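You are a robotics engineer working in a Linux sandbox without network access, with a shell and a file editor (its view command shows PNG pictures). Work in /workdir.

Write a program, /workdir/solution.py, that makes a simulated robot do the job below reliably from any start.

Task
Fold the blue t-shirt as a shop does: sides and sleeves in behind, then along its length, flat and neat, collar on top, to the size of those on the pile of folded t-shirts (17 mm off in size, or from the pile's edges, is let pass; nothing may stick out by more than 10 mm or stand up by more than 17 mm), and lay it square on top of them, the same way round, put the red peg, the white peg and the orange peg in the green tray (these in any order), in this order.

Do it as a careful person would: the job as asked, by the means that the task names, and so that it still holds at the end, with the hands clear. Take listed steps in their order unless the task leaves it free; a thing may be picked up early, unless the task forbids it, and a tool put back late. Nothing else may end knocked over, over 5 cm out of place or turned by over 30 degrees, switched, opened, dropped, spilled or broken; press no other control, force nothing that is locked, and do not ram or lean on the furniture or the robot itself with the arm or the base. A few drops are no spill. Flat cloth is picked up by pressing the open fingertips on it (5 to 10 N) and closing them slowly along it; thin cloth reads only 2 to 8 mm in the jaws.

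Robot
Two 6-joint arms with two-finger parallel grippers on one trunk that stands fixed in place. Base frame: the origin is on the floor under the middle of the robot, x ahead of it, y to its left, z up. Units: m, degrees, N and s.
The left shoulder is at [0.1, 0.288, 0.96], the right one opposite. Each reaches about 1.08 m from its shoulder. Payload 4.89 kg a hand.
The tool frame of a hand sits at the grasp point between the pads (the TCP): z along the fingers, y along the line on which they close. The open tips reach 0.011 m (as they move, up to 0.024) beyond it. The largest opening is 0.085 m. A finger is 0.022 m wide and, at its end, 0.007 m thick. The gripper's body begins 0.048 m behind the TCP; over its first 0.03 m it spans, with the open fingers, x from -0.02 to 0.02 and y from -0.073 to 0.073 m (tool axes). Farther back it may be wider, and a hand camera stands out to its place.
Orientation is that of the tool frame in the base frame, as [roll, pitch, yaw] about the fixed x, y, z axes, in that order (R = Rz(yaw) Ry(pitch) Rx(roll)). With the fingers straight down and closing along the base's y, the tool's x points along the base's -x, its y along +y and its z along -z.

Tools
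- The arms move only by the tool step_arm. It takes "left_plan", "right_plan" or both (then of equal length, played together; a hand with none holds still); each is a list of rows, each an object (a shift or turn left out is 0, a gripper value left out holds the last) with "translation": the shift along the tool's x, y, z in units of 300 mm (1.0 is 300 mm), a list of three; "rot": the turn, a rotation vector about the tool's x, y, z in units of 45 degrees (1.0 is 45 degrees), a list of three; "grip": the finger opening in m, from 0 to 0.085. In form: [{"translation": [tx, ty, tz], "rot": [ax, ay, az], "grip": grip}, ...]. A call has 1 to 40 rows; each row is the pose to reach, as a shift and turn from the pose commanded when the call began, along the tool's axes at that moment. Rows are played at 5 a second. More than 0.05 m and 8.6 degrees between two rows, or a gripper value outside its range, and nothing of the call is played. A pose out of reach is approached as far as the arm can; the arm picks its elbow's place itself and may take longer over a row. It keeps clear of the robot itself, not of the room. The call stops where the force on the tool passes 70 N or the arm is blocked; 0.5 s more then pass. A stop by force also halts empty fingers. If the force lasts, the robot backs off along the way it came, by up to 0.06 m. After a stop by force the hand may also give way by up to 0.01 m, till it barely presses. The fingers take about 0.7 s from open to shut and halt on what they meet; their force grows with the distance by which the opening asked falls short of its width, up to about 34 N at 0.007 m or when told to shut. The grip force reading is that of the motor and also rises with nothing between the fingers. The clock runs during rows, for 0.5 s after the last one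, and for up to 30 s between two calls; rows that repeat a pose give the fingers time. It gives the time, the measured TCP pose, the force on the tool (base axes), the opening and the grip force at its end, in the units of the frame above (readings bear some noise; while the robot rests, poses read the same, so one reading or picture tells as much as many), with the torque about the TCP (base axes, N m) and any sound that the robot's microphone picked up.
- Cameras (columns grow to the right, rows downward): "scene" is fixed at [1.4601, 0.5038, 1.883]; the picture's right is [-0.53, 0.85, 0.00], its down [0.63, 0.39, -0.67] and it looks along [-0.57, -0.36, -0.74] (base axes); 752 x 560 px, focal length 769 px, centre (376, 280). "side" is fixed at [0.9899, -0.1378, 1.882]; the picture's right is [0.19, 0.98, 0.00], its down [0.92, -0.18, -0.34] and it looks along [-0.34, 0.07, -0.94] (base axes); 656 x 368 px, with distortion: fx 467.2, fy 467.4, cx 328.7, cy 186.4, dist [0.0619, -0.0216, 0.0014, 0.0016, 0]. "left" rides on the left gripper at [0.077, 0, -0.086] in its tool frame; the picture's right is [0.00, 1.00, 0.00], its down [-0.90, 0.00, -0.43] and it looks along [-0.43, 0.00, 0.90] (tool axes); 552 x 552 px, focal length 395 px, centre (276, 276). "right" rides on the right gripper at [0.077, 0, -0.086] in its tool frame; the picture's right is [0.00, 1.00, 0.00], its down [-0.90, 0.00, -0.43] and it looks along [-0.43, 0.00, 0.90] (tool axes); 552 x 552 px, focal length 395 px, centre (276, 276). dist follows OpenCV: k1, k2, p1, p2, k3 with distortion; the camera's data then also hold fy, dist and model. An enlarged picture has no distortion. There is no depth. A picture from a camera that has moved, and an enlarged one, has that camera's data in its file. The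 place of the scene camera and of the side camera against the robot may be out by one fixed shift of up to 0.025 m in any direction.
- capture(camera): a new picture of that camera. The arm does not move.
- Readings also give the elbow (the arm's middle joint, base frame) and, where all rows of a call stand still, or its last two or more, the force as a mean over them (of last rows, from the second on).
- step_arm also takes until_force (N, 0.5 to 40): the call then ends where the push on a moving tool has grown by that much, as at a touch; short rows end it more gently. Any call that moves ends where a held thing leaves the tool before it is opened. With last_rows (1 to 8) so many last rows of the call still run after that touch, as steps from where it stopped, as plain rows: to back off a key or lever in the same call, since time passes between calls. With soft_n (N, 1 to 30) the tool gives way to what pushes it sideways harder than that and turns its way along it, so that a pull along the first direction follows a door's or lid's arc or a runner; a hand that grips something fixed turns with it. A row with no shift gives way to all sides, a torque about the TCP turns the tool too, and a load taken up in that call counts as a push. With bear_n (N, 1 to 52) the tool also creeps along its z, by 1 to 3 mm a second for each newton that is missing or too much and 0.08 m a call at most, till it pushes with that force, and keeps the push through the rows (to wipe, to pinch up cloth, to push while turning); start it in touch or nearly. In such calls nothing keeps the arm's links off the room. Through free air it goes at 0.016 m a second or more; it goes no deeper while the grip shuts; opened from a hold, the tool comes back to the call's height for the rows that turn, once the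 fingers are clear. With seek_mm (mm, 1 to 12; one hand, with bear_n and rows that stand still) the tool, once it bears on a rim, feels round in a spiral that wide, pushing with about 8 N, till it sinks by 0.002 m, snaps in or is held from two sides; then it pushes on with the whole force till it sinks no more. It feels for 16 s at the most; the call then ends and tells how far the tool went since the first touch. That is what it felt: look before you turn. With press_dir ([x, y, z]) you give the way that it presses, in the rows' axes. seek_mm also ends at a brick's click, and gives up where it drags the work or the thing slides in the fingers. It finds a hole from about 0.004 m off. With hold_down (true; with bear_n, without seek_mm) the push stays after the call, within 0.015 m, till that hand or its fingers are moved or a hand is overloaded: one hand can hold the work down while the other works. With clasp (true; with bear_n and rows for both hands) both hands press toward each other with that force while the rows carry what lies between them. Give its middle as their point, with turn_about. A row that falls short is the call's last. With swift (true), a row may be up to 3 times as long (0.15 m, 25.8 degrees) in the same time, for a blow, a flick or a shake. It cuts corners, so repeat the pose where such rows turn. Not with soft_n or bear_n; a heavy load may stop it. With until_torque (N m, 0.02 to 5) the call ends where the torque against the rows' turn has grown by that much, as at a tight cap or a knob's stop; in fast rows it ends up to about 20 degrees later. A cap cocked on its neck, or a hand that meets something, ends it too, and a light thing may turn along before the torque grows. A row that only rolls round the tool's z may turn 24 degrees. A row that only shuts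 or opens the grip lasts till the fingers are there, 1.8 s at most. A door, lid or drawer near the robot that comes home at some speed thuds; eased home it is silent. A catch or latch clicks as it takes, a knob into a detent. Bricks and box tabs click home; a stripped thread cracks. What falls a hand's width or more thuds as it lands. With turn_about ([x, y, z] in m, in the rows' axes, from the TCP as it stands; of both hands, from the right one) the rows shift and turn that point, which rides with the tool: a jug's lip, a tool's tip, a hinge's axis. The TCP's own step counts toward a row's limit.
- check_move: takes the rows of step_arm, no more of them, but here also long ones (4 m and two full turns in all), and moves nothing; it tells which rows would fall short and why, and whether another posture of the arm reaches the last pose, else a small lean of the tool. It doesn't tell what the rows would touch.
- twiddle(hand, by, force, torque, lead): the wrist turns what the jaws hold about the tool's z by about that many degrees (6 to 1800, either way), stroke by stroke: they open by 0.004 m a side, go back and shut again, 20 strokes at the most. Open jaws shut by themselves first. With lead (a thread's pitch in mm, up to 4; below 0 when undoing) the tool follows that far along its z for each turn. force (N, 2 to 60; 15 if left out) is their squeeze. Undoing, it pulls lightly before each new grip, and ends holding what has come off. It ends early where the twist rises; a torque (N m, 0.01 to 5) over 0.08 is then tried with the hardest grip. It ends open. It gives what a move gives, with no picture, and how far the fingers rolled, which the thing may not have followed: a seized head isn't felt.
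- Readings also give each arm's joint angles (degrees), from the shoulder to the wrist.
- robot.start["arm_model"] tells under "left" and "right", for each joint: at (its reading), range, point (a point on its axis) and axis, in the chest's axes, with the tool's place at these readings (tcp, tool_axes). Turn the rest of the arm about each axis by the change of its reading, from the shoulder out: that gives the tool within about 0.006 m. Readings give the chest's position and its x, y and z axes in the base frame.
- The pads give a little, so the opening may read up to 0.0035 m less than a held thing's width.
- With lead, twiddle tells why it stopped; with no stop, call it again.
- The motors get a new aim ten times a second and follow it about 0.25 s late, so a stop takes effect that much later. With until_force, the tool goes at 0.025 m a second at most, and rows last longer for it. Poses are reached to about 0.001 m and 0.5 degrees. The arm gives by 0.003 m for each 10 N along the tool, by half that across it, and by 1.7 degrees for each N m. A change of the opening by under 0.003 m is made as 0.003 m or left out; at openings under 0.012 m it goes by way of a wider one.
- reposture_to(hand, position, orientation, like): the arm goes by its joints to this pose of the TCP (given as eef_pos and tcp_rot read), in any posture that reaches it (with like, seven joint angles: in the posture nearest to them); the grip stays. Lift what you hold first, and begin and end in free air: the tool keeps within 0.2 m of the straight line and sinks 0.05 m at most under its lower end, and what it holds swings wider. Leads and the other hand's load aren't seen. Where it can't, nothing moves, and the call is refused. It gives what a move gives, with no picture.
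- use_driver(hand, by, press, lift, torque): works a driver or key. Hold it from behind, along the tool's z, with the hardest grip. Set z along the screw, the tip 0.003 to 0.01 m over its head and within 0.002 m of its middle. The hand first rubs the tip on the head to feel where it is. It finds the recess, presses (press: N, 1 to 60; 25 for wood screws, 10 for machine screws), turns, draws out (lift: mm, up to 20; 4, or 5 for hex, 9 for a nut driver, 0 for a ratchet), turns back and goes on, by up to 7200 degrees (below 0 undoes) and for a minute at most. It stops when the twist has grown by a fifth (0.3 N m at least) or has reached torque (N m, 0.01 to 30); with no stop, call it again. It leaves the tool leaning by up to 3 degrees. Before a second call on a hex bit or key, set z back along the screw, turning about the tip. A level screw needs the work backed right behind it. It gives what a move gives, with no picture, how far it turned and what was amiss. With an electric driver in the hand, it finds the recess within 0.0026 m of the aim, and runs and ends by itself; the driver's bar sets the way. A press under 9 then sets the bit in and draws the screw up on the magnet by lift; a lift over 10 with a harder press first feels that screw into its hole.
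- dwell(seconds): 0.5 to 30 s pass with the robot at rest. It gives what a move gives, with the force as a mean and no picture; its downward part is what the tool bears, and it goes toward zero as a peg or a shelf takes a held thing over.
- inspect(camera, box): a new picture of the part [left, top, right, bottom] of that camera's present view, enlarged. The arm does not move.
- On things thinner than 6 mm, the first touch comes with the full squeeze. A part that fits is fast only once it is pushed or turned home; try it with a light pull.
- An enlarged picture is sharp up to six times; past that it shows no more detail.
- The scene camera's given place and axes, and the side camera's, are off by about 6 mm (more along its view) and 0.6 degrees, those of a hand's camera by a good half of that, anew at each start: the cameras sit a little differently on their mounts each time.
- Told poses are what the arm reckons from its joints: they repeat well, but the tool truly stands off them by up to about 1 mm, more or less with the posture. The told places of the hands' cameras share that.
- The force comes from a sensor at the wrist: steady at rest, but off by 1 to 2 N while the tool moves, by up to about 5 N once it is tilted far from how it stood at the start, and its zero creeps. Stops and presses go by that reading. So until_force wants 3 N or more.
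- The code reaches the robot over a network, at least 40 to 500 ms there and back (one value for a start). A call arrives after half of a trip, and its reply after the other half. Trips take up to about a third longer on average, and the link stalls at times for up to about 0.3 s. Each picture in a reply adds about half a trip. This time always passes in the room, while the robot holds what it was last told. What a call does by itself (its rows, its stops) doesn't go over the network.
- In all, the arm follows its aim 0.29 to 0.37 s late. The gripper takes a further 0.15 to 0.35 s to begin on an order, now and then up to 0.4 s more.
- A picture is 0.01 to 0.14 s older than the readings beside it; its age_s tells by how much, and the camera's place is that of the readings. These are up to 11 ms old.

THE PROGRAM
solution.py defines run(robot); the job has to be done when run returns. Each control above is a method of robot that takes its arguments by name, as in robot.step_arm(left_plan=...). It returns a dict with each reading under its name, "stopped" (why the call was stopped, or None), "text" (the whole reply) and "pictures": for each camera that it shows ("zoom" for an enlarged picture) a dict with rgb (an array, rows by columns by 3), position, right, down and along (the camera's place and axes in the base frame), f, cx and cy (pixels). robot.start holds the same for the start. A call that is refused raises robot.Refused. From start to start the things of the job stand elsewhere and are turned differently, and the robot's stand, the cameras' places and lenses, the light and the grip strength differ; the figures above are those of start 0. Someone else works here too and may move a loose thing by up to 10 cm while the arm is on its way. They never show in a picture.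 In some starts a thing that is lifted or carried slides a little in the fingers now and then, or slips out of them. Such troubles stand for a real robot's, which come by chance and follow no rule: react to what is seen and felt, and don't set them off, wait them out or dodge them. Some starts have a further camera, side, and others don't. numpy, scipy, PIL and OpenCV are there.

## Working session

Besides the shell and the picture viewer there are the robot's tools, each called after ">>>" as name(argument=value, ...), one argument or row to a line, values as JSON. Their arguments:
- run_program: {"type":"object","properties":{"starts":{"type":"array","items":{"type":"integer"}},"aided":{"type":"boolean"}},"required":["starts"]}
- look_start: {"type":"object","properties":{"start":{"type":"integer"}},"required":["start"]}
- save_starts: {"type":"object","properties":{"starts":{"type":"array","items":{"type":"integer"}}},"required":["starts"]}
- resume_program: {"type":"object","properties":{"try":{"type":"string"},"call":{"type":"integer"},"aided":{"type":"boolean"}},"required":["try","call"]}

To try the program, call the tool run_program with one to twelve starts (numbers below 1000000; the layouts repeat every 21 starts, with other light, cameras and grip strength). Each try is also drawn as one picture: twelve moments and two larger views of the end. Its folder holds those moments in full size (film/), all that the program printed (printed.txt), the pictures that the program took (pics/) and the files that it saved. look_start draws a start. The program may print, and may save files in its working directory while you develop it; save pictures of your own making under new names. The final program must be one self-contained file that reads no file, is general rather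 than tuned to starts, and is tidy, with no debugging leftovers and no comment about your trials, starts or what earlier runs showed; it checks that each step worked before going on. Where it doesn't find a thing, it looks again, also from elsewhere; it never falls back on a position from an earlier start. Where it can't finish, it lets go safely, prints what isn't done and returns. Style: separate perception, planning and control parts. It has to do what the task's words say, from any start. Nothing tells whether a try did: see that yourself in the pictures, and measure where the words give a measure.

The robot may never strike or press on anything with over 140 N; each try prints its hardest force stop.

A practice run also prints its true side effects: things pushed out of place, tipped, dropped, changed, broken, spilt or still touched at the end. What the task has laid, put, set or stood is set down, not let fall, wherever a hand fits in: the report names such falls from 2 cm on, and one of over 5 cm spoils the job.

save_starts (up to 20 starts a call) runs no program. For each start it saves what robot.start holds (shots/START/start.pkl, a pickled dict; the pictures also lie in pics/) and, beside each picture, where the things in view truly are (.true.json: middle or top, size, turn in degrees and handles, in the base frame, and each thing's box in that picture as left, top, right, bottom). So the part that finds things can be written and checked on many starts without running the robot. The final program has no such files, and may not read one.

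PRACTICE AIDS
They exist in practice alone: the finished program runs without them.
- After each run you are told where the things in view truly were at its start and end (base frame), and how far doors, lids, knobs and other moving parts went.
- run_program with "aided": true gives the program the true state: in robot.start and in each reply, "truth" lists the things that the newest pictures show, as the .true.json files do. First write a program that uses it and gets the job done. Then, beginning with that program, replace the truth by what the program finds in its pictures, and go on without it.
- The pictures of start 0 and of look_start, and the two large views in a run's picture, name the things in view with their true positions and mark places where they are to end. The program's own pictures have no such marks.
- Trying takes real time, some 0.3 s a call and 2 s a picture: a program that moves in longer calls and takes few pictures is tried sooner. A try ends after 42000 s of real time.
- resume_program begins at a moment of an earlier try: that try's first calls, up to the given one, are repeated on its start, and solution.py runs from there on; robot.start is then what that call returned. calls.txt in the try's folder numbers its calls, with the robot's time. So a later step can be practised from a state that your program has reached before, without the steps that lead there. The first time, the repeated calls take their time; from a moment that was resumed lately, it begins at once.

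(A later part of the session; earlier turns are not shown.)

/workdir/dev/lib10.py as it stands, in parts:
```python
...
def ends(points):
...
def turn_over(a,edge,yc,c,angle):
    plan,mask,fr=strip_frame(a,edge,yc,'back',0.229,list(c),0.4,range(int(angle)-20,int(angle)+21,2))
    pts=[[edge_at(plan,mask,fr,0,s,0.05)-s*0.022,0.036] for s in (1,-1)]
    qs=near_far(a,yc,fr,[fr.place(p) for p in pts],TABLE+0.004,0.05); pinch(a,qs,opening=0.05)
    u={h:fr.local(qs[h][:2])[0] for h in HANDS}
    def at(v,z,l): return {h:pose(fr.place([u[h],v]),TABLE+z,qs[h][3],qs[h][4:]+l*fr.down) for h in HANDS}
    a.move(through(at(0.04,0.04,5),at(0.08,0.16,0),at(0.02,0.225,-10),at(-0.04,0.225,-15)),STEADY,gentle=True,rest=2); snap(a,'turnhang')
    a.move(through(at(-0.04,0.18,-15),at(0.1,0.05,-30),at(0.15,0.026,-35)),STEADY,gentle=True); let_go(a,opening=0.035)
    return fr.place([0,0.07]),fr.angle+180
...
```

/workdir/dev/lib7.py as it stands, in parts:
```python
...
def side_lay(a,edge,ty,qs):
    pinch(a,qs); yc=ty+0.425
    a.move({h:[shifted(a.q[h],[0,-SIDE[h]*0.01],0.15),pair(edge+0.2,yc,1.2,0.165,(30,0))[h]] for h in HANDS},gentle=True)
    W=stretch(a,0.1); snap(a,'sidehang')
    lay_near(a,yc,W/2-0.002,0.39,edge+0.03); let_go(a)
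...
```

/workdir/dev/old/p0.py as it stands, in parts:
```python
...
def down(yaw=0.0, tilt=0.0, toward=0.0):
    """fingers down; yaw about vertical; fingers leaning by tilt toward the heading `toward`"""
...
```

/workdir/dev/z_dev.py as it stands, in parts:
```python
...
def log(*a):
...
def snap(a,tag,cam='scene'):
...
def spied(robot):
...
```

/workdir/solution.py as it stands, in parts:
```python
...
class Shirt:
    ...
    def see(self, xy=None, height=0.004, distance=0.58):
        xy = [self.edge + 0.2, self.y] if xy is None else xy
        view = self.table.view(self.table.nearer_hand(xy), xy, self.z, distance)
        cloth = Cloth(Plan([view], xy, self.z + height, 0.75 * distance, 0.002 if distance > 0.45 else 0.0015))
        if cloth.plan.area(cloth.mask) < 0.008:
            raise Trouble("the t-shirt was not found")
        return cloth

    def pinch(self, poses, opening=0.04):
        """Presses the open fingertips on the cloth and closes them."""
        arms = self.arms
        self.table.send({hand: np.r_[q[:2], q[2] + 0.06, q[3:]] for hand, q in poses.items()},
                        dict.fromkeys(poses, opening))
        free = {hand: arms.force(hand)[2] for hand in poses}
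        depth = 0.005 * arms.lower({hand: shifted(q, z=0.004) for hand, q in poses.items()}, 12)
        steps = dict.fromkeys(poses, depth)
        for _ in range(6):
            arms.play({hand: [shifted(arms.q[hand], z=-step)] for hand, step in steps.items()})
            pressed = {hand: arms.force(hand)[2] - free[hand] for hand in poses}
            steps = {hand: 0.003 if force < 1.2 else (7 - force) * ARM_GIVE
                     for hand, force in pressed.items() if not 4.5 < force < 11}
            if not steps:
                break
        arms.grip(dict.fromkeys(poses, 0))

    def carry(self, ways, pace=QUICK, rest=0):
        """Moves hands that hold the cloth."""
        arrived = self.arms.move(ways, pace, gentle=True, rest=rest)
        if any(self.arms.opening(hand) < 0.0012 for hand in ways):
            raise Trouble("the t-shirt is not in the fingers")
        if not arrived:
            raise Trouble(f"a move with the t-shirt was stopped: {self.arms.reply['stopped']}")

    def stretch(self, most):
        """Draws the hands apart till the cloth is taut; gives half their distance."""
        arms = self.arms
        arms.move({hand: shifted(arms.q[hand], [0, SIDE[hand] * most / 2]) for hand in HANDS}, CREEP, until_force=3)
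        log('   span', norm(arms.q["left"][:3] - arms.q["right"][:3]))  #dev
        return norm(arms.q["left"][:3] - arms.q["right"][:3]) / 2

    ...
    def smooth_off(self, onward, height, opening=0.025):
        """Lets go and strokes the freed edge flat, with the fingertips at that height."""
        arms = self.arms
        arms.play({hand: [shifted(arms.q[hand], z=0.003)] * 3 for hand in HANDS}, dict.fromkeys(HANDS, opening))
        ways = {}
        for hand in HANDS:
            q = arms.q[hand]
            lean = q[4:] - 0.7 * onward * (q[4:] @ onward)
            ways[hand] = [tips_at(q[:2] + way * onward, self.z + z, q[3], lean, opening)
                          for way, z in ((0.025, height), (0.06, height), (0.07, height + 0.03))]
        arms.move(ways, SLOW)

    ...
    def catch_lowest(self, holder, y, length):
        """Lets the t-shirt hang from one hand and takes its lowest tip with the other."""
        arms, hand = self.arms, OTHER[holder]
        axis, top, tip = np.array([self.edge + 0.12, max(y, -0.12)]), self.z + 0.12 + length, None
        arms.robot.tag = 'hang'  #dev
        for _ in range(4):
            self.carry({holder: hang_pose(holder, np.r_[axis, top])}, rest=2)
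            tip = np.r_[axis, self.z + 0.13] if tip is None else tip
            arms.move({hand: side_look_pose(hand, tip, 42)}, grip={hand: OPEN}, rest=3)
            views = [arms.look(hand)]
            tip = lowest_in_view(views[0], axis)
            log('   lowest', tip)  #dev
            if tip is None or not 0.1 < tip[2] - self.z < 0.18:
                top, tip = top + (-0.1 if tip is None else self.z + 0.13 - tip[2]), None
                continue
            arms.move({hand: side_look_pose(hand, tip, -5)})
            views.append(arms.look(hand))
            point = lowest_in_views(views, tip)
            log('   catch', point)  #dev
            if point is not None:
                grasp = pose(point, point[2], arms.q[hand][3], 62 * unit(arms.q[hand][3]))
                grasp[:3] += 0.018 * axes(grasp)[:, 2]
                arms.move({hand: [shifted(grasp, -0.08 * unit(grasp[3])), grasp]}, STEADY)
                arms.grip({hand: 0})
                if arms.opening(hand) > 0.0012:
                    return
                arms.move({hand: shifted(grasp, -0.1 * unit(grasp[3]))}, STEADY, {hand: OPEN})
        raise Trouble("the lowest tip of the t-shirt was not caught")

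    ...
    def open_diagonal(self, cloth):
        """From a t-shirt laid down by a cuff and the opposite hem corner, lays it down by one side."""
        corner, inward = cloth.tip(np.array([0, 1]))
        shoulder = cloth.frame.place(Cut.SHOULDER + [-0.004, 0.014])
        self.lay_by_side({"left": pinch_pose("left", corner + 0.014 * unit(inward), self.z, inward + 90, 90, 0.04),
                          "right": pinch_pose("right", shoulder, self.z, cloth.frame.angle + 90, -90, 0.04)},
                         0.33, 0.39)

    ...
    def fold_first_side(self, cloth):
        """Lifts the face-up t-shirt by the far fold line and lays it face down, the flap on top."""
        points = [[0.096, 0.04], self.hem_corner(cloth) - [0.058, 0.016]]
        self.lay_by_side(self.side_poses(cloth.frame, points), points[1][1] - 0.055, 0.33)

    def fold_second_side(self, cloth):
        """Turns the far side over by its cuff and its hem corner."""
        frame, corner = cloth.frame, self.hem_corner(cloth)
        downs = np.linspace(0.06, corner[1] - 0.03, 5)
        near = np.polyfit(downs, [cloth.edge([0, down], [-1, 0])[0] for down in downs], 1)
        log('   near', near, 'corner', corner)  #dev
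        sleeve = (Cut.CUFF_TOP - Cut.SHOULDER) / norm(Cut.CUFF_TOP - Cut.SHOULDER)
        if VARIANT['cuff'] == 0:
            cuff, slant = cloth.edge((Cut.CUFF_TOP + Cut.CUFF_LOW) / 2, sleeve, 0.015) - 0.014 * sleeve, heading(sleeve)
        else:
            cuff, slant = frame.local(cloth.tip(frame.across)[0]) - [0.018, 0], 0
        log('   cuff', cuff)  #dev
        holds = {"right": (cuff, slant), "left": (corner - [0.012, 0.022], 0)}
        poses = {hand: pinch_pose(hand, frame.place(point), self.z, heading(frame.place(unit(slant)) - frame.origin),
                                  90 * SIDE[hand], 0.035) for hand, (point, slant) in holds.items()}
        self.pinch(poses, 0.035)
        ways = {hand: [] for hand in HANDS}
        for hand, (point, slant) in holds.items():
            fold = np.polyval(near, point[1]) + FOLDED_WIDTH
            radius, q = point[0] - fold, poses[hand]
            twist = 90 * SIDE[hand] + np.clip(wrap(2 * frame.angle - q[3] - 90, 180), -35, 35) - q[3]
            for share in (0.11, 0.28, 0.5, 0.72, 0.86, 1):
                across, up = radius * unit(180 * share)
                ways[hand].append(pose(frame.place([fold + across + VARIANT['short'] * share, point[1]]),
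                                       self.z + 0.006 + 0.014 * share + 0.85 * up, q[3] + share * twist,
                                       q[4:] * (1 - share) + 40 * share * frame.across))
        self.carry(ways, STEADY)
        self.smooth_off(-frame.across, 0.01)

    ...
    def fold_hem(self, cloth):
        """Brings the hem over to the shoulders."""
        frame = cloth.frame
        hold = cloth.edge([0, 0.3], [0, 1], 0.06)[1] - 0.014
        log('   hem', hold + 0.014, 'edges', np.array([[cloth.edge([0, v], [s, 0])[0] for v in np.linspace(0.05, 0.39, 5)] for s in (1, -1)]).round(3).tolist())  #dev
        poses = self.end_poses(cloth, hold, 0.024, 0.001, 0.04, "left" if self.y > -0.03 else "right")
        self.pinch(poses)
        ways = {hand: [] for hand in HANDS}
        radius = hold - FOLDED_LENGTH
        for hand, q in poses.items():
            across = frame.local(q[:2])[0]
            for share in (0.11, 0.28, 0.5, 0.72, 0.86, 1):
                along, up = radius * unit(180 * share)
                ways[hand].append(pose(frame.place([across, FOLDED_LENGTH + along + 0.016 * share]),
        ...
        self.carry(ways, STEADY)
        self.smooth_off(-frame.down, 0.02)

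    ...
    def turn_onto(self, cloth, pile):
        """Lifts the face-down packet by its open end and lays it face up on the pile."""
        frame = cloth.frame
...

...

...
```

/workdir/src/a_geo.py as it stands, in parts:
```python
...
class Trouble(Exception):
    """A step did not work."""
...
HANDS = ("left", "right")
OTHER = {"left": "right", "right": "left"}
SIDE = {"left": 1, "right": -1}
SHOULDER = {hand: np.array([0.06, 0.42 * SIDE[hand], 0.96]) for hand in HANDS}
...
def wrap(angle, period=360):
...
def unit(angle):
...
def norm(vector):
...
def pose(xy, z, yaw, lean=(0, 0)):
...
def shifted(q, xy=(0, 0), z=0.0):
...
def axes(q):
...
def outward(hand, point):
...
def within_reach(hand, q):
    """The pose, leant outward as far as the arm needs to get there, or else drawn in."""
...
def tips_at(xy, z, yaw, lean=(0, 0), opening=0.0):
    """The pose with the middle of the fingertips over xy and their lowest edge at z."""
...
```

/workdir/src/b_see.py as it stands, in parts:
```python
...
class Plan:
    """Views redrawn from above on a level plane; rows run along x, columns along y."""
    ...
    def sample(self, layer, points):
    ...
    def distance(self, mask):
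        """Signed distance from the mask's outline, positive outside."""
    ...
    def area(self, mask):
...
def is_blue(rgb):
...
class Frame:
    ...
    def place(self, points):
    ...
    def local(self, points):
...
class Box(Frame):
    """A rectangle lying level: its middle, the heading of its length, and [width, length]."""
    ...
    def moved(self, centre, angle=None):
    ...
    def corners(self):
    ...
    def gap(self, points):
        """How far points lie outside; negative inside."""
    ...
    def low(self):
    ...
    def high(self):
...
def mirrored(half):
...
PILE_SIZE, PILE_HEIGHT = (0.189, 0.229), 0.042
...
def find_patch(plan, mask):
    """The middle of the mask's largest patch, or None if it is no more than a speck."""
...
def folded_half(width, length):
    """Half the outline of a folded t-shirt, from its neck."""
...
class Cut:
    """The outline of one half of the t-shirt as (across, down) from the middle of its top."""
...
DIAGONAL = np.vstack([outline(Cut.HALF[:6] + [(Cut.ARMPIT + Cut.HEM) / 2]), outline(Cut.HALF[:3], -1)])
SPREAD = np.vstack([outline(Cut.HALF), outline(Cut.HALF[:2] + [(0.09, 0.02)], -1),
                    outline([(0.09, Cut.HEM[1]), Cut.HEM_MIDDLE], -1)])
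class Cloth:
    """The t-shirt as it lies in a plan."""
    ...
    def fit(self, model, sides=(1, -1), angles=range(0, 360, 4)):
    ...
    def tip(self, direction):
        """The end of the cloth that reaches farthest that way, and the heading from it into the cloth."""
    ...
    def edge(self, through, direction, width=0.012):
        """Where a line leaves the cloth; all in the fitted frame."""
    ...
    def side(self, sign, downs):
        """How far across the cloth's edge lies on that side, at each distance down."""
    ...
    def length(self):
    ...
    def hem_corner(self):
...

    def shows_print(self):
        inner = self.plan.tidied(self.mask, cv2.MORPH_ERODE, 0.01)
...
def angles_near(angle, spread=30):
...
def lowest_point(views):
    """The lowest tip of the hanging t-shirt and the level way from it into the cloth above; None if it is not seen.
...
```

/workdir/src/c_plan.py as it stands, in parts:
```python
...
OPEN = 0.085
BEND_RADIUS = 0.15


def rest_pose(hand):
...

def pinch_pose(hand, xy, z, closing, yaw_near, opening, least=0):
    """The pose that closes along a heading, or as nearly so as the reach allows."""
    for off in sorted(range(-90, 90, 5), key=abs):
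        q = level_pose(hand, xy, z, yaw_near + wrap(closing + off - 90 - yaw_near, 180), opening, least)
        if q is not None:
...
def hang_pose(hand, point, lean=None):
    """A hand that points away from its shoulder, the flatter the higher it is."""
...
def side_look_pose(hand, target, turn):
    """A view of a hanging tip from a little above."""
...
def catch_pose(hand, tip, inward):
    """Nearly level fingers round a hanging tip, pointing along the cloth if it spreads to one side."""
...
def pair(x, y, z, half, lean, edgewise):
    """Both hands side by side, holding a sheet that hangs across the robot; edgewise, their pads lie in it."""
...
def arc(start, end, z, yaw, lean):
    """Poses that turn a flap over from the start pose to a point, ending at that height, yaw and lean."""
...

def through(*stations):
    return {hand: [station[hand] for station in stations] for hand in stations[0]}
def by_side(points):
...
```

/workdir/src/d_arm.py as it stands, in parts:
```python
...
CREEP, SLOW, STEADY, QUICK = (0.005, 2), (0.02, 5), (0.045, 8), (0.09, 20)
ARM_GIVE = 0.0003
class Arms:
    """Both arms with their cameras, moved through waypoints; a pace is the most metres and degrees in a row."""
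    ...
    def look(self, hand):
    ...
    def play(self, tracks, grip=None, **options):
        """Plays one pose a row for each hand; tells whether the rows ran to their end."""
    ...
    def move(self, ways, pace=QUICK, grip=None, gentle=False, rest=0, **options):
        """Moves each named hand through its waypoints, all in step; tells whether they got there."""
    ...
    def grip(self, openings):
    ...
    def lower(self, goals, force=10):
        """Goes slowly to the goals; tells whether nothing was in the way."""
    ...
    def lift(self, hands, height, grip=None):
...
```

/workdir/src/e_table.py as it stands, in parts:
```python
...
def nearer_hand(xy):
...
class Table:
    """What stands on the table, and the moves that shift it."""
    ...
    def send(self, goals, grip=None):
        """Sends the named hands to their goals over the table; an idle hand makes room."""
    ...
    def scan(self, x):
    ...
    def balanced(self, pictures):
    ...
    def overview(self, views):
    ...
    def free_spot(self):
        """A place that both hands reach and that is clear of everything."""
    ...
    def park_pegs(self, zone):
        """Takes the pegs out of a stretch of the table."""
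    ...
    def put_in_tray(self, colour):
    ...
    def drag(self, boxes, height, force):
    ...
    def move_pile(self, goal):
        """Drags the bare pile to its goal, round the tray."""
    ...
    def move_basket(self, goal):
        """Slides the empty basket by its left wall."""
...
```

```bash
cd /workdir && python - <<'E'
p='src/c_plan.py'; s=open(p).read()
s=s.replace('''def pinch_pose(hand, xy, z, closing, yaw_near, opening, least=0):''','''def pinch_pose(hand, xy, z, closing, yaw_near, opening, least=0, spare=0):''')
s=s.replace("wrap(closing + off - 90 - yaw_near, 180), opening, least)","wrap(closing + off - 90 - yaw_near, 180), opening, least, spare)")
s=s.replace('''def through(*stations):''','''def in_line(ways, far):
    """The ways of two hands, one behind the other, with the near one leaning clear of the far one's camera."""
    outer = [within_reach(far, q) for q in ways[far]]
    inner = [np.r_[q[:4], max(q[4], other[4] + SPLAY), q[5]] for q, other in zip(ways[OTHER[far]], outer)]
    return {far: outer, OTHER[far]: inner}


def swing(top, bottom, holder, goal, angle):
    """Ways that tilt the line between an upper and a lower hand by an angle while its middle goes to the goal."""
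    half, ways = norm(top - bottom) / 2 - 0.02, {hand: [] for hand in HANDS}
    for share in (0.25, 0.5, 0.75, 1):
        middle = (top + bottom) / 2 * (1 - share) + share * np.array(goal)
        up, sideways = half * unit(share * angle)
        ways[holder].append(hang_pose(holder, middle + [0, SIDE[holder] * sideways, up]))
        ways[OTHER[holder]].append(hang_pose(OTHER[holder], middle - [0, SIDE[holder] * sideways, up]))
    return ways


def through(*stations):''')
s=s.replace('BEND_RADIUS = 0.15\n','BEND_RADIUS = 0.15\nSPLAY = 24\n')
open(p,'w').write(s)
E
cat > src/f_shirt.py <<'E'


# ---------------------------------------------------------------------------
# The job: the t-shirt
# ---------------------------------------------------------------------------

FOLDED_WIDTH, FOLDED_LENGTH = 0.184, 0.222
FIRST_FOLD = 0.099
CUFF_SHORT, CORNER_SHORT, HEM_SHORT = np.array([0.04, -0.018]), np.array([0.032, 0.0]), 0.034
HEM_HOLD, HEM_LEAN = 0.014, 35
PACKET_HOLD, PACKET_OPENING = 0.034, 0.06


class Handling:
    """The moves that take hold of the t-shirt, carry it and let it go."""

    def __init__(self, table):
        self.table, self.arms = table, table.arms
        self.z, self.edge = table.z, table.edge
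        self.xy = table.basket.origin

    def holders(self):
        return [hand for hand in HANDS if self.arms.holds(hand)]

    def see(self, height=0.004, distance=0.58, hand=None):
        """The t-shirt where it was last, or wherever it is on the table."""
        table = self.table
        for attempt in range(4):
            view = table.view(hand or nearer_hand(self.xy), self.xy, self.z + height, distance)
            plan = Plan([view], self.xy, self.z + height, 0.75 * distance, 0.002 if distance > 0.45 else 0.0015)
            cloth = Cloth(plan, table.top.gap(plan.xy) < 0.03)
            if plan.area(cloth.mask) > 0.008:
                if cloth.whole or attempt:
                    return cloth
                self.xy, distance = cloth.points.mean(0), max(distance, 0.5)
            else:
                plan = table.overview(table.balanced(table.scan(0.66 + 0.06 * attempt)))
                found = find_patch(plan, is_blue(plan.rgb) & (table.top.gap(plan.xy) < 0))
                self.xy, hand = self.xy if found is None else found, None
        raise Trouble("the t-shirt was not found")

    def pinch(self, poses, opening=0.04):
        """Presses the open fingertips on the cloth and closes them."""
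        arms = self.arms
        self.table.send({hand: shifted(q, z=0.06) for hand, q in poses.items()}, dict.fromkeys(poses, opening))
        free = {hand: arms.force(hand)[2] for hand in poses}
        steps = dict.fromkeys(poses, 0.005 * arms.lower({hand: shifted(q, z=0.004) for hand, q in poses.items()}, 12))
        for _ in range(8):
            arms.play({hand: [shifted(arms.q[hand], z=-step)] for hand, step in steps.items()})
            pressed = {hand: arms.force(hand)[2] - free[hand] for hand in poses}
            steps = {hand: 0.003 if force < 1.2 else (7 - force) * ARM_GIVE
                     for hand, force in pressed.items() if not 4.5 < force < 11}
            if not steps:
                break
        arms.grip(dict.fromkeys(poses, 0))
        if len(self.holders()) < len(poses):
            arms.lift(poses, 0.05, dict.fromkeys(poses, opening))
            raise Trouble("the t-shirt was not pinched")

    def carry(self, ways, pace=QUICK, rest=0):
        """Moves hands that hold the cloth."""
        arrived = self.arms.move(ways, pace, gentle=True, rest=rest)
        if not all(self.arms.holds(hand) for hand in ways):
            raise Trouble("the t-shirt slipped out of the fingers")
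        if not arrived:
            raise Trouble(f"a move with the t-shirt was stopped: {self.arms.reply['stopped']}")

    def let_go(self, hands):
        """Opens the hands and draws them back and up."""
        arms = self.arms
        arms.play({hand: [shifted(arms.q[hand], z=0.004)] * 3 for hand in hands}, dict.fromkeys(hands, 0.028))
        arms.move({hand: shifted(arms.q[hand], -0.05 * axes(arms.q[hand])[:2, 2], 0.03) for hand in hands}, STEADY)

    def smooth_off(self, onward, height, length=0.06, opening=0.025):
        """Lets go and strokes the freed edge flat, with the fingertips at that height."""
        arms = self.arms
        arms.play({hand: [shifted(arms.q[hand], z=0.003)] * 3 for hand in HANDS}, dict.fromkeys(HANDS, opening))
        ways = {}
        for hand in HANDS:
            q = arms.q[hand]
            lean = q[4:] - 0.7 * onward * (q[4:] @ onward)
            ways[hand] = [tips_at(q[:2] + way * onward, self.z + z, q[3], lean, opening)
                          for way, z in ((0.025, height), (length, height), (length + 0.01, height + 0.03))]
        arms.move(ways, SLOW)

    def put_down(self):
        """Lays down on the table whatever part of the t-shirt is held."""
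        holders = sorted(self.holders(), key=lambda hand: self.arms.q[hand][2])
        if len(holders) == 2:
            self.let_go([holders.pop(0)])
        self.table.send({})
        for hand in holders:
            y, height = self.table.free_spot()[1], min(self.arms.q[hand][2], self.z + 0.3)
            self.arms.move({hand: [hang_pose(hand, [self.edge + 0.3, y, height]),
                                   hang_pose(hand, [self.edge + 0.14, y, self.z + 0.06])]}, STEADY)
            self.let_go([hand])
            self.xy = np.array([self.edge + 0.2, y])


class Spreading(Handling):
    """The moves that bring the t-shirt to lie open along the table's near edge."""

    def __init__(self, table):
        super().__init__(table)
        self.wing = 1 if table.top.high()[1] > 0.47 else -1

    def on_table(self, y, half):
        return np.clip(y, self.table.tray.high()[1] + half, self.table.top.high()[1] - half)

    def sheet_y(self, collar_side):
        """Where the open t-shirt is laid, so that both hands reach both of its ends."""
        return self.on_table(0.105 * self.wing - 0.035 * collar_side, 0.25)

    def diagonal_y(self, collar_side):
        return self.on_table(0.06 * collar_side, 0.29)

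    def make_room(self):
        table = self.table
        table.park_pegs((min(self.diagonal_y(-1) - 0.28, self.sheet_y(1) - 0.24),
                         max(self.diagonal_y(1) + 0.28, self.sheet_y(-1) + 0.24)))
        excess = table.pile.high()[1] - (self.sheet_y(1) - 0.25)
        if excess > 0:
            table.move_pile(table.pile.moved([max(table.pile.origin[0], table.tray.high()[0] + 0.17),
                                              table.pile.origin[1] - excess - 0.02]))

    def basket_in_way(self):
        basket = self.table.basket
        return basket.low()[1] < self.diagonal_y(1) + 0.25 and basket.origin[0] < self.edge + 0.45

    def clear_basket(self):
        table = self.table
        y = table.basket.origin[1]
        y = min(y + 0.15, max(y, 0.35), table.top.high()[1] - 0.11)
        table.move_basket(table.basket.moved([min(self.edge + 0.535, 1.15), y], 0))

    def spread(self):
        """Takes the t-shirt one step nearer to lying open and face up; gives it once it does."""
        if self.holders():
            return self.hang_out(self.holders()[0], 0)
        self.arms.robot.tag = 'state'  #dev
        cloth = self.see()
        if self.table.basket.gap(cloth.points.mean(0)) < 0.03:
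            self.take_from_basket()
        elif self.basket_in_way():
            self.clear_basket()
        elif cloth.fit(SPREAD) > 0.62 and cloth.is_open():
            if cloth.shows_print():
                return cloth
            self.lay_by_side(cloth, [Cut.SHOULDER + [-0.004, 0.014], cloth.hem_corner() - [0.018, 0.014]], 0.33, 0.39)
        elif cloth.fit(DIAGONAL) > 0.8 and cloth.frame.across[0] > 0.3:
            self.open_diagonal(cloth)
        else:
            holder = self.take_tip(cloth)
            self.hang_out(holder, SIDE[holder])
        return None

    def take_from_basket(self):
        """Lifts the t-shirt out and passes it to the right hand by its lowest tip, which is a corner of the hem."""
        arms, hand = self.arms, "left"
        for depth in (0.057, 0.04, 0.025):
            self.arms.robot.tag = 'basket'  #dev
            middle = self.see(0.05, 0.42, hand).points.mean(0)
            grasp = within_reach(hand, hang_pose(hand, np.r_[middle, self.z + depth], 22))
            self.table.send({hand: shifted(grasp, z=0.07)}, {hand: 0.04})
            arms.lower({hand: grasp})
            arms.grip({hand: 0})
            arms.lift([hand], 0.1)
            if arms.holds(hand):
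                break
        self.carry({hand: hang_pose(hand, np.r_[middle - [0.04, 0], self.z + 0.48])})
        self.catch_lowest(hand, 0.38)
        self.carry(swing(arms.q[hand][:3], arms.q["right"][:3], hand, [self.edge + 0.17, -0.02, self.z + 0.5], 120))
        self.let_go([hand])
        self.hang_out("right", 1)

    def take_tip(self, cloth):
        """Lifts the t-shirt by the farthest tip that a hand reaches; gives the hand."""
        for direction in (0, 45, -45, 90, -90, 180):
            end, inward = cloth.tip(unit(direction))
            point = end + 0.016 * unit(inward)
            hand = nearer_hand(point)
            if norm(point - SHOULDER[hand][:2]) < 1.01 and self.table.basket.gap(point) > 0.05:
                self.pinch({hand: pinch_pose(hand, point, self.z, inward + 90, outward(hand, point), 0.04)})
                self.carry({hand: hang_pose(hand, np.r_[point - 0.05 * unit(direction), self.z + 0.3])})
                return hand
        raise Trouble("no tip of the t-shirt is within reach")

    def hang_out(self, holder, collar_side):
        """Takes the lowest tip of the hanging t-shirt, too, and lays it down between the two hands."""
        self.table.send({})
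        if self.basket_in_way() and holder == "right":
            y = min(self.table.basket.origin[1] - 0.4, -0.1)
            self.carry({holder: hang_pose(holder, [self.edge + 0.14, y, self.z + 0.63])})
            self.clear_basket()
            self.table.send({})
        self.catch_lowest(holder, 0.5)
        y = self.diagonal_y(collar_side)
        self.carry(swing(self.arms.q[holder][:3], self.arms.q[OTHER[holder]][:3], holder,
                         [self.edge + 0.22, y, self.z + 0.4], 90))
        half = self.stretch(0.16) - 0.004
        snap(self.arms, 'dhang')  #dev
        self.lay(y, half, 0.29, False)

    def catch_lowest(self, holder, length):
        """Lets the t-shirt hang from one hand and takes its lowest tip with the other."""
        arms, hand = self.arms, OTHER[holder]
        axis = np.array([self.edge + 0.14, np.clip(self.diagonal_y(0), -0.04, 0.06)])
        self.xy, top, aim = axis + [0.06, 0], self.z + 0.13 + length, np.r_[axis, self.z + 0.13]
        arms.robot.tag = 'hang'  #dev
        for attempt in range(6):
            self.carry({holder: hang_pose(holder, np.r_[axis, top])}, rest=3)
            views = []
            for turn in (42, -5) if attempt % 2 == 0 else (-10, 35):
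                arms.move({hand: side_look_pose(hand, aim, turn)}, grip={hand: OPEN}, rest=2)
                views.append(arms.look(hand))
            found = lowest_point(views)
            log('   lowest', found)  #dev
            if found is None or not 0.09 < found[0][2] - self.z < 0.2:
                top += aim[2] - found[0][2] if found else -0.08 * (attempt % 2)
                continue
            grasp = catch_pose(hand, *found)
            before = shifted(grasp, -0.09 * unit(grasp[3]))
            if arms.move({hand: before}, grip={hand: 0.05}) and arms.move({hand: grasp}, SLOW):
                arms.grip({hand: 0})
                if arms.holds(hand):
                    return
            arms.move({hand: before}, STEADY, {hand: 0.05})
        self.put_down()
        raise Trouble("the lowest tip of the t-shirt was not caught")

    def stretch(self, most):
        """Draws the hands apart till the cloth is taut; gives half their distance."""
        arms = self.arms
        arms.move({hand: shifted(arms.q[hand], [0, SIDE[hand] * most / 2]) for hand in HANDS}, CREEP, until_force=3)
        log('   span', norm(arms.q["left"][:3] - arms.q["right"][:3]))  #dev
        return norm(arms.q["left"][:3] - arms.q["right"][:3]) / 2

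    def lay(self, y, half, drop, edgewise):
        """Lays the hanging sheet down towards the robot and lets go."""
        end = self.edge + (0.045 if edgewise else 0.065)
        leans = np.linspace(30, 38, 7) if edgewise else np.linspace(45, 20, 7)
        stations = [pair(end + z + 0.015, y, self.z + z, half, lean, edgewise)
                    for z, lean in zip(np.linspace(drop, 0.04, 6), leans)]
        self.xy = np.array([self.edge + 0.2, y])
        self.carry({hand: shifted(q, [0.005, 0], 0.03) for hand, q in stations[0].items()}, rest=2)
        self.carry(through(*stations, pair(end, y, self.z + 0.016, half, leans[-1], edgewise)), (0.06, 15))
        self.let_go(HANDS)

    def lay_by_poses(self, poses, collar_side, span, drop):
        """Lifts the t-shirt by two points along one side and lays it down on its other face."""
        y = self.sheet_y(collar_side)
        self.pinch(poses)
        lifted = {hand: shifted(self.arms.q[hand], [-0.03, -SIDE[hand] * 0.005], 0.15) for hand in HANDS}
        self.carry(through(lifted, pair(self.edge + 0.2, y, self.z + drop + 0.06, span / 2, 30, True)))
        half = self.stretch(0.1) - 0.003
        snap(self.arms, 'sidehang')  #dev
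        self.lay(y, half, drop, True)

    def lay_by_side(self, cloth, points, span, drop):
        poses = {hand: pinch_pose(hand, point, self.z, cloth.frame.angle + 90, 90 * SIDE[hand], 0.04)
                 for hand, point in by_side(cloth.frame.place(points)).items()}
        self.lay_by_poses(poses, cloth.collar_side(), span, drop)

    def open_diagonal(self, cloth):
        """From a t-shirt laid down by a cuff and the opposite hem corner, lays it down by one side."""
        corner, inward = cloth.tip(np.array([0, -cloth.collar_side()]))
        holds = [(corner + 0.014 * unit(inward), inward + 90),
                 (cloth.frame.place(Cut.SHOULDER + [-0.004, 0.014]), cloth.frame.angle + 90)]
        poses = {hand: pinch_pose(hand, point, self.z, closing, 90 * SIDE[hand], 0.04)
                 for hand, (point, closing) in zip(HANDS, holds[::-cloth.collar_side()])}
        self.lay_by_poses(poses, cloth.collar_side(), 0.33, 0.39)


class Folding(Spreading):
    """The folds, each of which gives the t-shirt as it then lies, and the move onto the pile."""

    def fold_first_side(self, cloth):
        """Lifts the face-up t-shirt by the far fold line and lays it face down, the flap on top."""
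        corner = cloth.hem_corner()
        self.lay_by_side(cloth, [[FIRST_FOLD, 0.04], corner - [Cut.HEM[0] - FIRST_FOLD, 0.016]], corner[1] - 0.07, 0.33)
        self.arms.robot.tag = 'one'  #dev
        cloth = self.see(distance=0.52)
        if cloth.fit(SPREAD) < 0.5 or not cloth.is_open() or cloth.shows_print():
            raise Trouble("the t-shirt did not land flat")
        near = cloth.side(-1, np.linspace(0.06, 0.38, 5))
        log('   near', near, 'corner', cloth.hem_corner())  #dev
        if np.abs(near + FOLDED_WIDTH / 2).max() > 0.018:
            raise Trouble("the first side is not folded straight")
        return cloth

    def fold_second_side(self, cloth):
        """Turns the far side over by its cuff and its hem corner."""
        frame, downs = cloth.frame, np.linspace(0.06, 0.38, 5)
        near = np.polyfit(downs, cloth.side(-1, downs), 1)
        holds = [(cloth.hem_corner() - [0.012, 0.022], CORNER_SHORT),
                 (frame.local(cloth.tip(frame.across)[0]) - [0.018, 0], CUFF_SHORT)]
        log('   cuff', holds[1][0])  #dev
        poses, ways = {}, {}
        for hand, (point, short) in zip(HANDS, holds[::-cloth.collar_side()]):
            q = poses[hand] = pinch_pose(hand, frame.place(point), self.z, frame.angle + 90, 90 * SIDE[hand], 0.035)
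            end = [2 * (np.polyval(near, point[1]) + FOLDED_WIDTH) - point[0], point[1]] + short
            yaw = 90 * SIDE[hand] + np.clip(wrap(2 * frame.angle - q[3] - 90, 180), -35, 35)
            ways[hand] = arc(q, frame.place(end), self.z + 0.02, yaw, 40 * frame.across)
        self.pinch(poses, 0.035)
        self.carry(ways, STEADY)
        self.smooth_off(-frame.across, 0.01)
        self.arms.robot.tag = 'strip'  #dev
        return self.see_folded(frame.place([0, Cut.HEM[1] / 2]), frame.angle, Cut.HEM[1], 0.01)

    def see_folded(self, xy, angle, length, height, hand=None):
        """The t-shirt folded to the full width and that length; Trouble if it has another shape."""
        self.xy = xy
        cloth = self.see(height, 0.27 + 0.4 * length, hand)
        cloth.fit(mirrored(folded_half(FOLDED_WIDTH, length)), (1,), angles_near(angle))
        downs = np.linspace(0.045, length - 0.03, 5)
        widths = cloth.side(1, downs) - cloth.side(-1, downs)
        log('   folded', round(cloth.length(), 3), widths, cloth.side(1, downs))  #dev
        if np.abs(widths - FOLDED_WIDTH).max() > SLACK or abs(cloth.length() - length) > SLACK:
            raise Trouble("the t-shirt is not folded to size")
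        return cloth

    def end_poses(self, cloth, down, height, opening, far):
        """A near and a far hand on the corners of one end of the folded t-shirt."""
        sides = [cloth.side(sign, [np.clip(down, 0.05, Cut.HEM[1] - 0.04)])[0] - sign * 0.025 for sign in (1, -1)]
        inner, outer = sorted(cloth.frame.place([[side, down] for side in sides]), key=lambda point: point[0])
        q = pinch_pose(far, outer, self.z + height, cloth.frame.angle, 0, opening)
        return {far: q, OTHER[far]: pinch_pose(OTHER[far], inner, self.z + height, cloth.frame.angle, 0, opening,
                                               SPLAY + int(norm(q[4:])), 20)}

    def fold_hem(self, cloth):
        """Brings the hem over to the shoulders."""
        frame, far = cloth.frame, "left" if self.wing > 0 else "right"
        hold = cloth.length() - HEM_HOLD
        poses = self.end_poses(cloth, hold, 0.001, 0.04, far)
        self.pinch(poses)
        self.carry(in_line({hand: arc(q, q[:2] + (2 * (FOLDED_LENGTH - hold) + HEM_SHORT) * frame.down, self.z + 0.03, q[3],
                                      (hand != far) * SPLAY * unit(q[3]) + HEM_LEAN * frame.down)
                            for hand, q in poses.items()}, far), STEADY)
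        snap(self.arms, 'hemover')  #dev
        self.smooth_off(-frame.down, 0.02, 0.05)
        self.arms.robot.tag = 'back'  #dev
        return self.see_folded(frame.place([0, FOLDED_LENGTH / 2]), frame.angle, FOLDED_LENGTH, 0.012)

    def slide_packet(self, cloth, goal, height):
        """Slides the folded t-shirt to a box and gives it as it then lies."""
        box = Box(cloth.frame.place([0, cloth.length() / 2]), cloth.frame.angle, PILE_SIZE)
        self.table.drag([box, goal], height + 0.012, 4)
        self.arms.robot.tag = 'packet'  #dev
        return self.see_folded(goal.origin, goal.angle, FOLDED_LENGTH, height + 0.012)

    def stack(self, cloth):
        """Brings the face-down t-shirt and the pile side by side, where both hands reach them, and turns it over."""
        table = self.table
        y = max(table.tray.high()[1] + 0.295, -0.05)
        cloth = self.slide_packet(cloth, Box([self.edge + 0.13, y + FOLDED_LENGTH / 2], 90, PILE_SIZE), 0)
        table.move_pile(table.pile.moved([self.edge + 0.125, y - 0.15], 270))
        self.arms.robot.tag = 'packet'  #dev
        self.turn_onto(self.see_folded(self.xy, 90, FOLDED_LENGTH, 0.012), table.pile)
        table.topped = True
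        self.square_up()

    def turn_onto(self, cloth, pile):
        """Lifts the face-down packet by its open end and lays it face up on the pile."""
        frame = cloth.frame
        far = "right" if frame.origin[1] < 0.03 else "left"
        poses = self.end_poses(cloth, PACKET_HOLD, 0.005, PACKET_OPENING, far)
        across = {hand: frame.local(q[:2])[0] for hand, q in poses.items()}
        middle, turn = np.mean(list(across.values())), wrap(pile.angle + 180 - frame.angle)
        hanging = cloth.length() - PACKET_HOLD - PACKET_OPENING / 2 + 0.005

        def over_table(down, z, lean):
            return {hand: pose(frame.place([across[hand], down]), self.z + z, q[3], q[4:] + lean * frame.down)
                    for hand, q in poses.items()}

        def over_pile(laid, z, lean):
            return {hand: pose(pile.place([middle - across[hand], 0.111 - laid]), self.z + PILE_HEIGHT + z,
                               q[3] + turn, q[4:] + lean * pile.down) for hand, q in poses.items()}

        self.pinch(poses, PACKET_OPENING)
        self.carry(in_line(through(over_table(0.05, 0.05, 10), over_table(0.11, hanging, 5),
                                   over_table(0.09, hanging + 0.075, 0), over_pile(0, hanging + 0.03, 0)), far), STEADY, 3)
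        snap(self.arms, 'turnhang')  #dev
        self.xy = pile.origin
        self.carry(in_line(through(over_pile(0, hanging, 0), over_pile(0.3 * hanging, 0.82 * hanging, 12),
                                   over_pile(0.75 * hanging, 0.4 * hanging, 28), over_pile(hanging, 0.022, 38)), far),
                   (0.03, 6))
        snap(self.arms, 'laid')  #dev
        self.smooth_off(-pile.down, PILE_HEIGHT + 0.014, 0.07, 0.03)

    def square_up(self):
        """Slides the t-shirt on the pile till their edges meet."""
        pile = self.table.pile
        self.arms.robot.tag = 'pile'  #dev
        cloth = self.see_folded(pile.origin, pile.angle, FOLDED_LENGTH, PILE_HEIGHT + 0.012)
        for _ in range(4):
            box = Box(cloth.frame.place([0, cloth.length() / 2]), cloth.frame.angle, PILE_SIZE)
            miss = np.abs(pile.local(box.corners()) - pile.local(pile.corners())).max()
            log('   off', pile.local(box.origin), wrap(box.angle - pile.angle), miss)  #dev
            if miss < 0.006:
                return
            cloth = self.slide_packet(cloth, pile, PILE_HEIGHT)
        raise Trouble("the t-shirt does not lie square on the pile")

    def fold(self):
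        """Folds the t-shirt and lays it on the pile, going back as far as needed where a step fails."""
        self.make_room()
        for _ in range(ROUNDS):
            try:
                cloth = self.spread()
                if cloth:
                    packet = self.fold_hem(self.fold_second_side(self.fold_first_side(cloth)))
                    break
            except Trouble as trouble:
                log('TROUBLE', trouble)  #dev
                snap(self.arms, 'trouble')  #dev
                if len(self.holders()) == 2:
                    self.put_down()
        else:
            raise Trouble("the t-shirt could not be folded")
        self.stack(packet)


ROUNDS, SLACK = 14, 0.014
E
python - <<'E'
p='/workdir/src/b_see.py'; s=open(p).read()
s=s.replace('''    def shows_print(self):''','''    def collar_side(self):
        return -1 if self.frame.down[1] > 0 else 1

    def is_open(self):
        """Whether the fitted side lies away from the robot, with its hem corner in place."""
        corner = self.frame.place(Cut.HEM - 0.012)
        return self.frame.across[0] > 0.8 and self.plan.sample(self.mask, [corner])[0] > 0.5 and norm(
            self.hem_corner() - Cut.HEM) < 0.03

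    def shows_print(self):''')
open(p,'w').write(s)
E
cat > src/g_run.py <<'E'


def run(robot):
    arms = Arms(robot)
    arms = spied(robot)  #dev
    try:
        table = Table(arms)
    except Trouble as trouble:
        print(f"Nothing is done: {trouble}.")
        return
    shirt = Folding(table)
    steps = [("folding the t-shirt onto the pile", shirt.fold), ("putting the pile back", table.return_pile),
             ("putting the basket back", table.return_basket)]
    steps += [(f"putting the {colour} peg in the tray", lambda colour=colour: table.put_in_tray(colour))
              for colour in PEG_PLACES]
    for name, step in steps:
        for action in (step, shirt.put_down):
            try:
                action()
            except Trouble as trouble:
                print(f"Not done: {name}; {trouble}.")
                log('NOT DONE', name, trouble)  #dev
E
```

```text
(no output)
```

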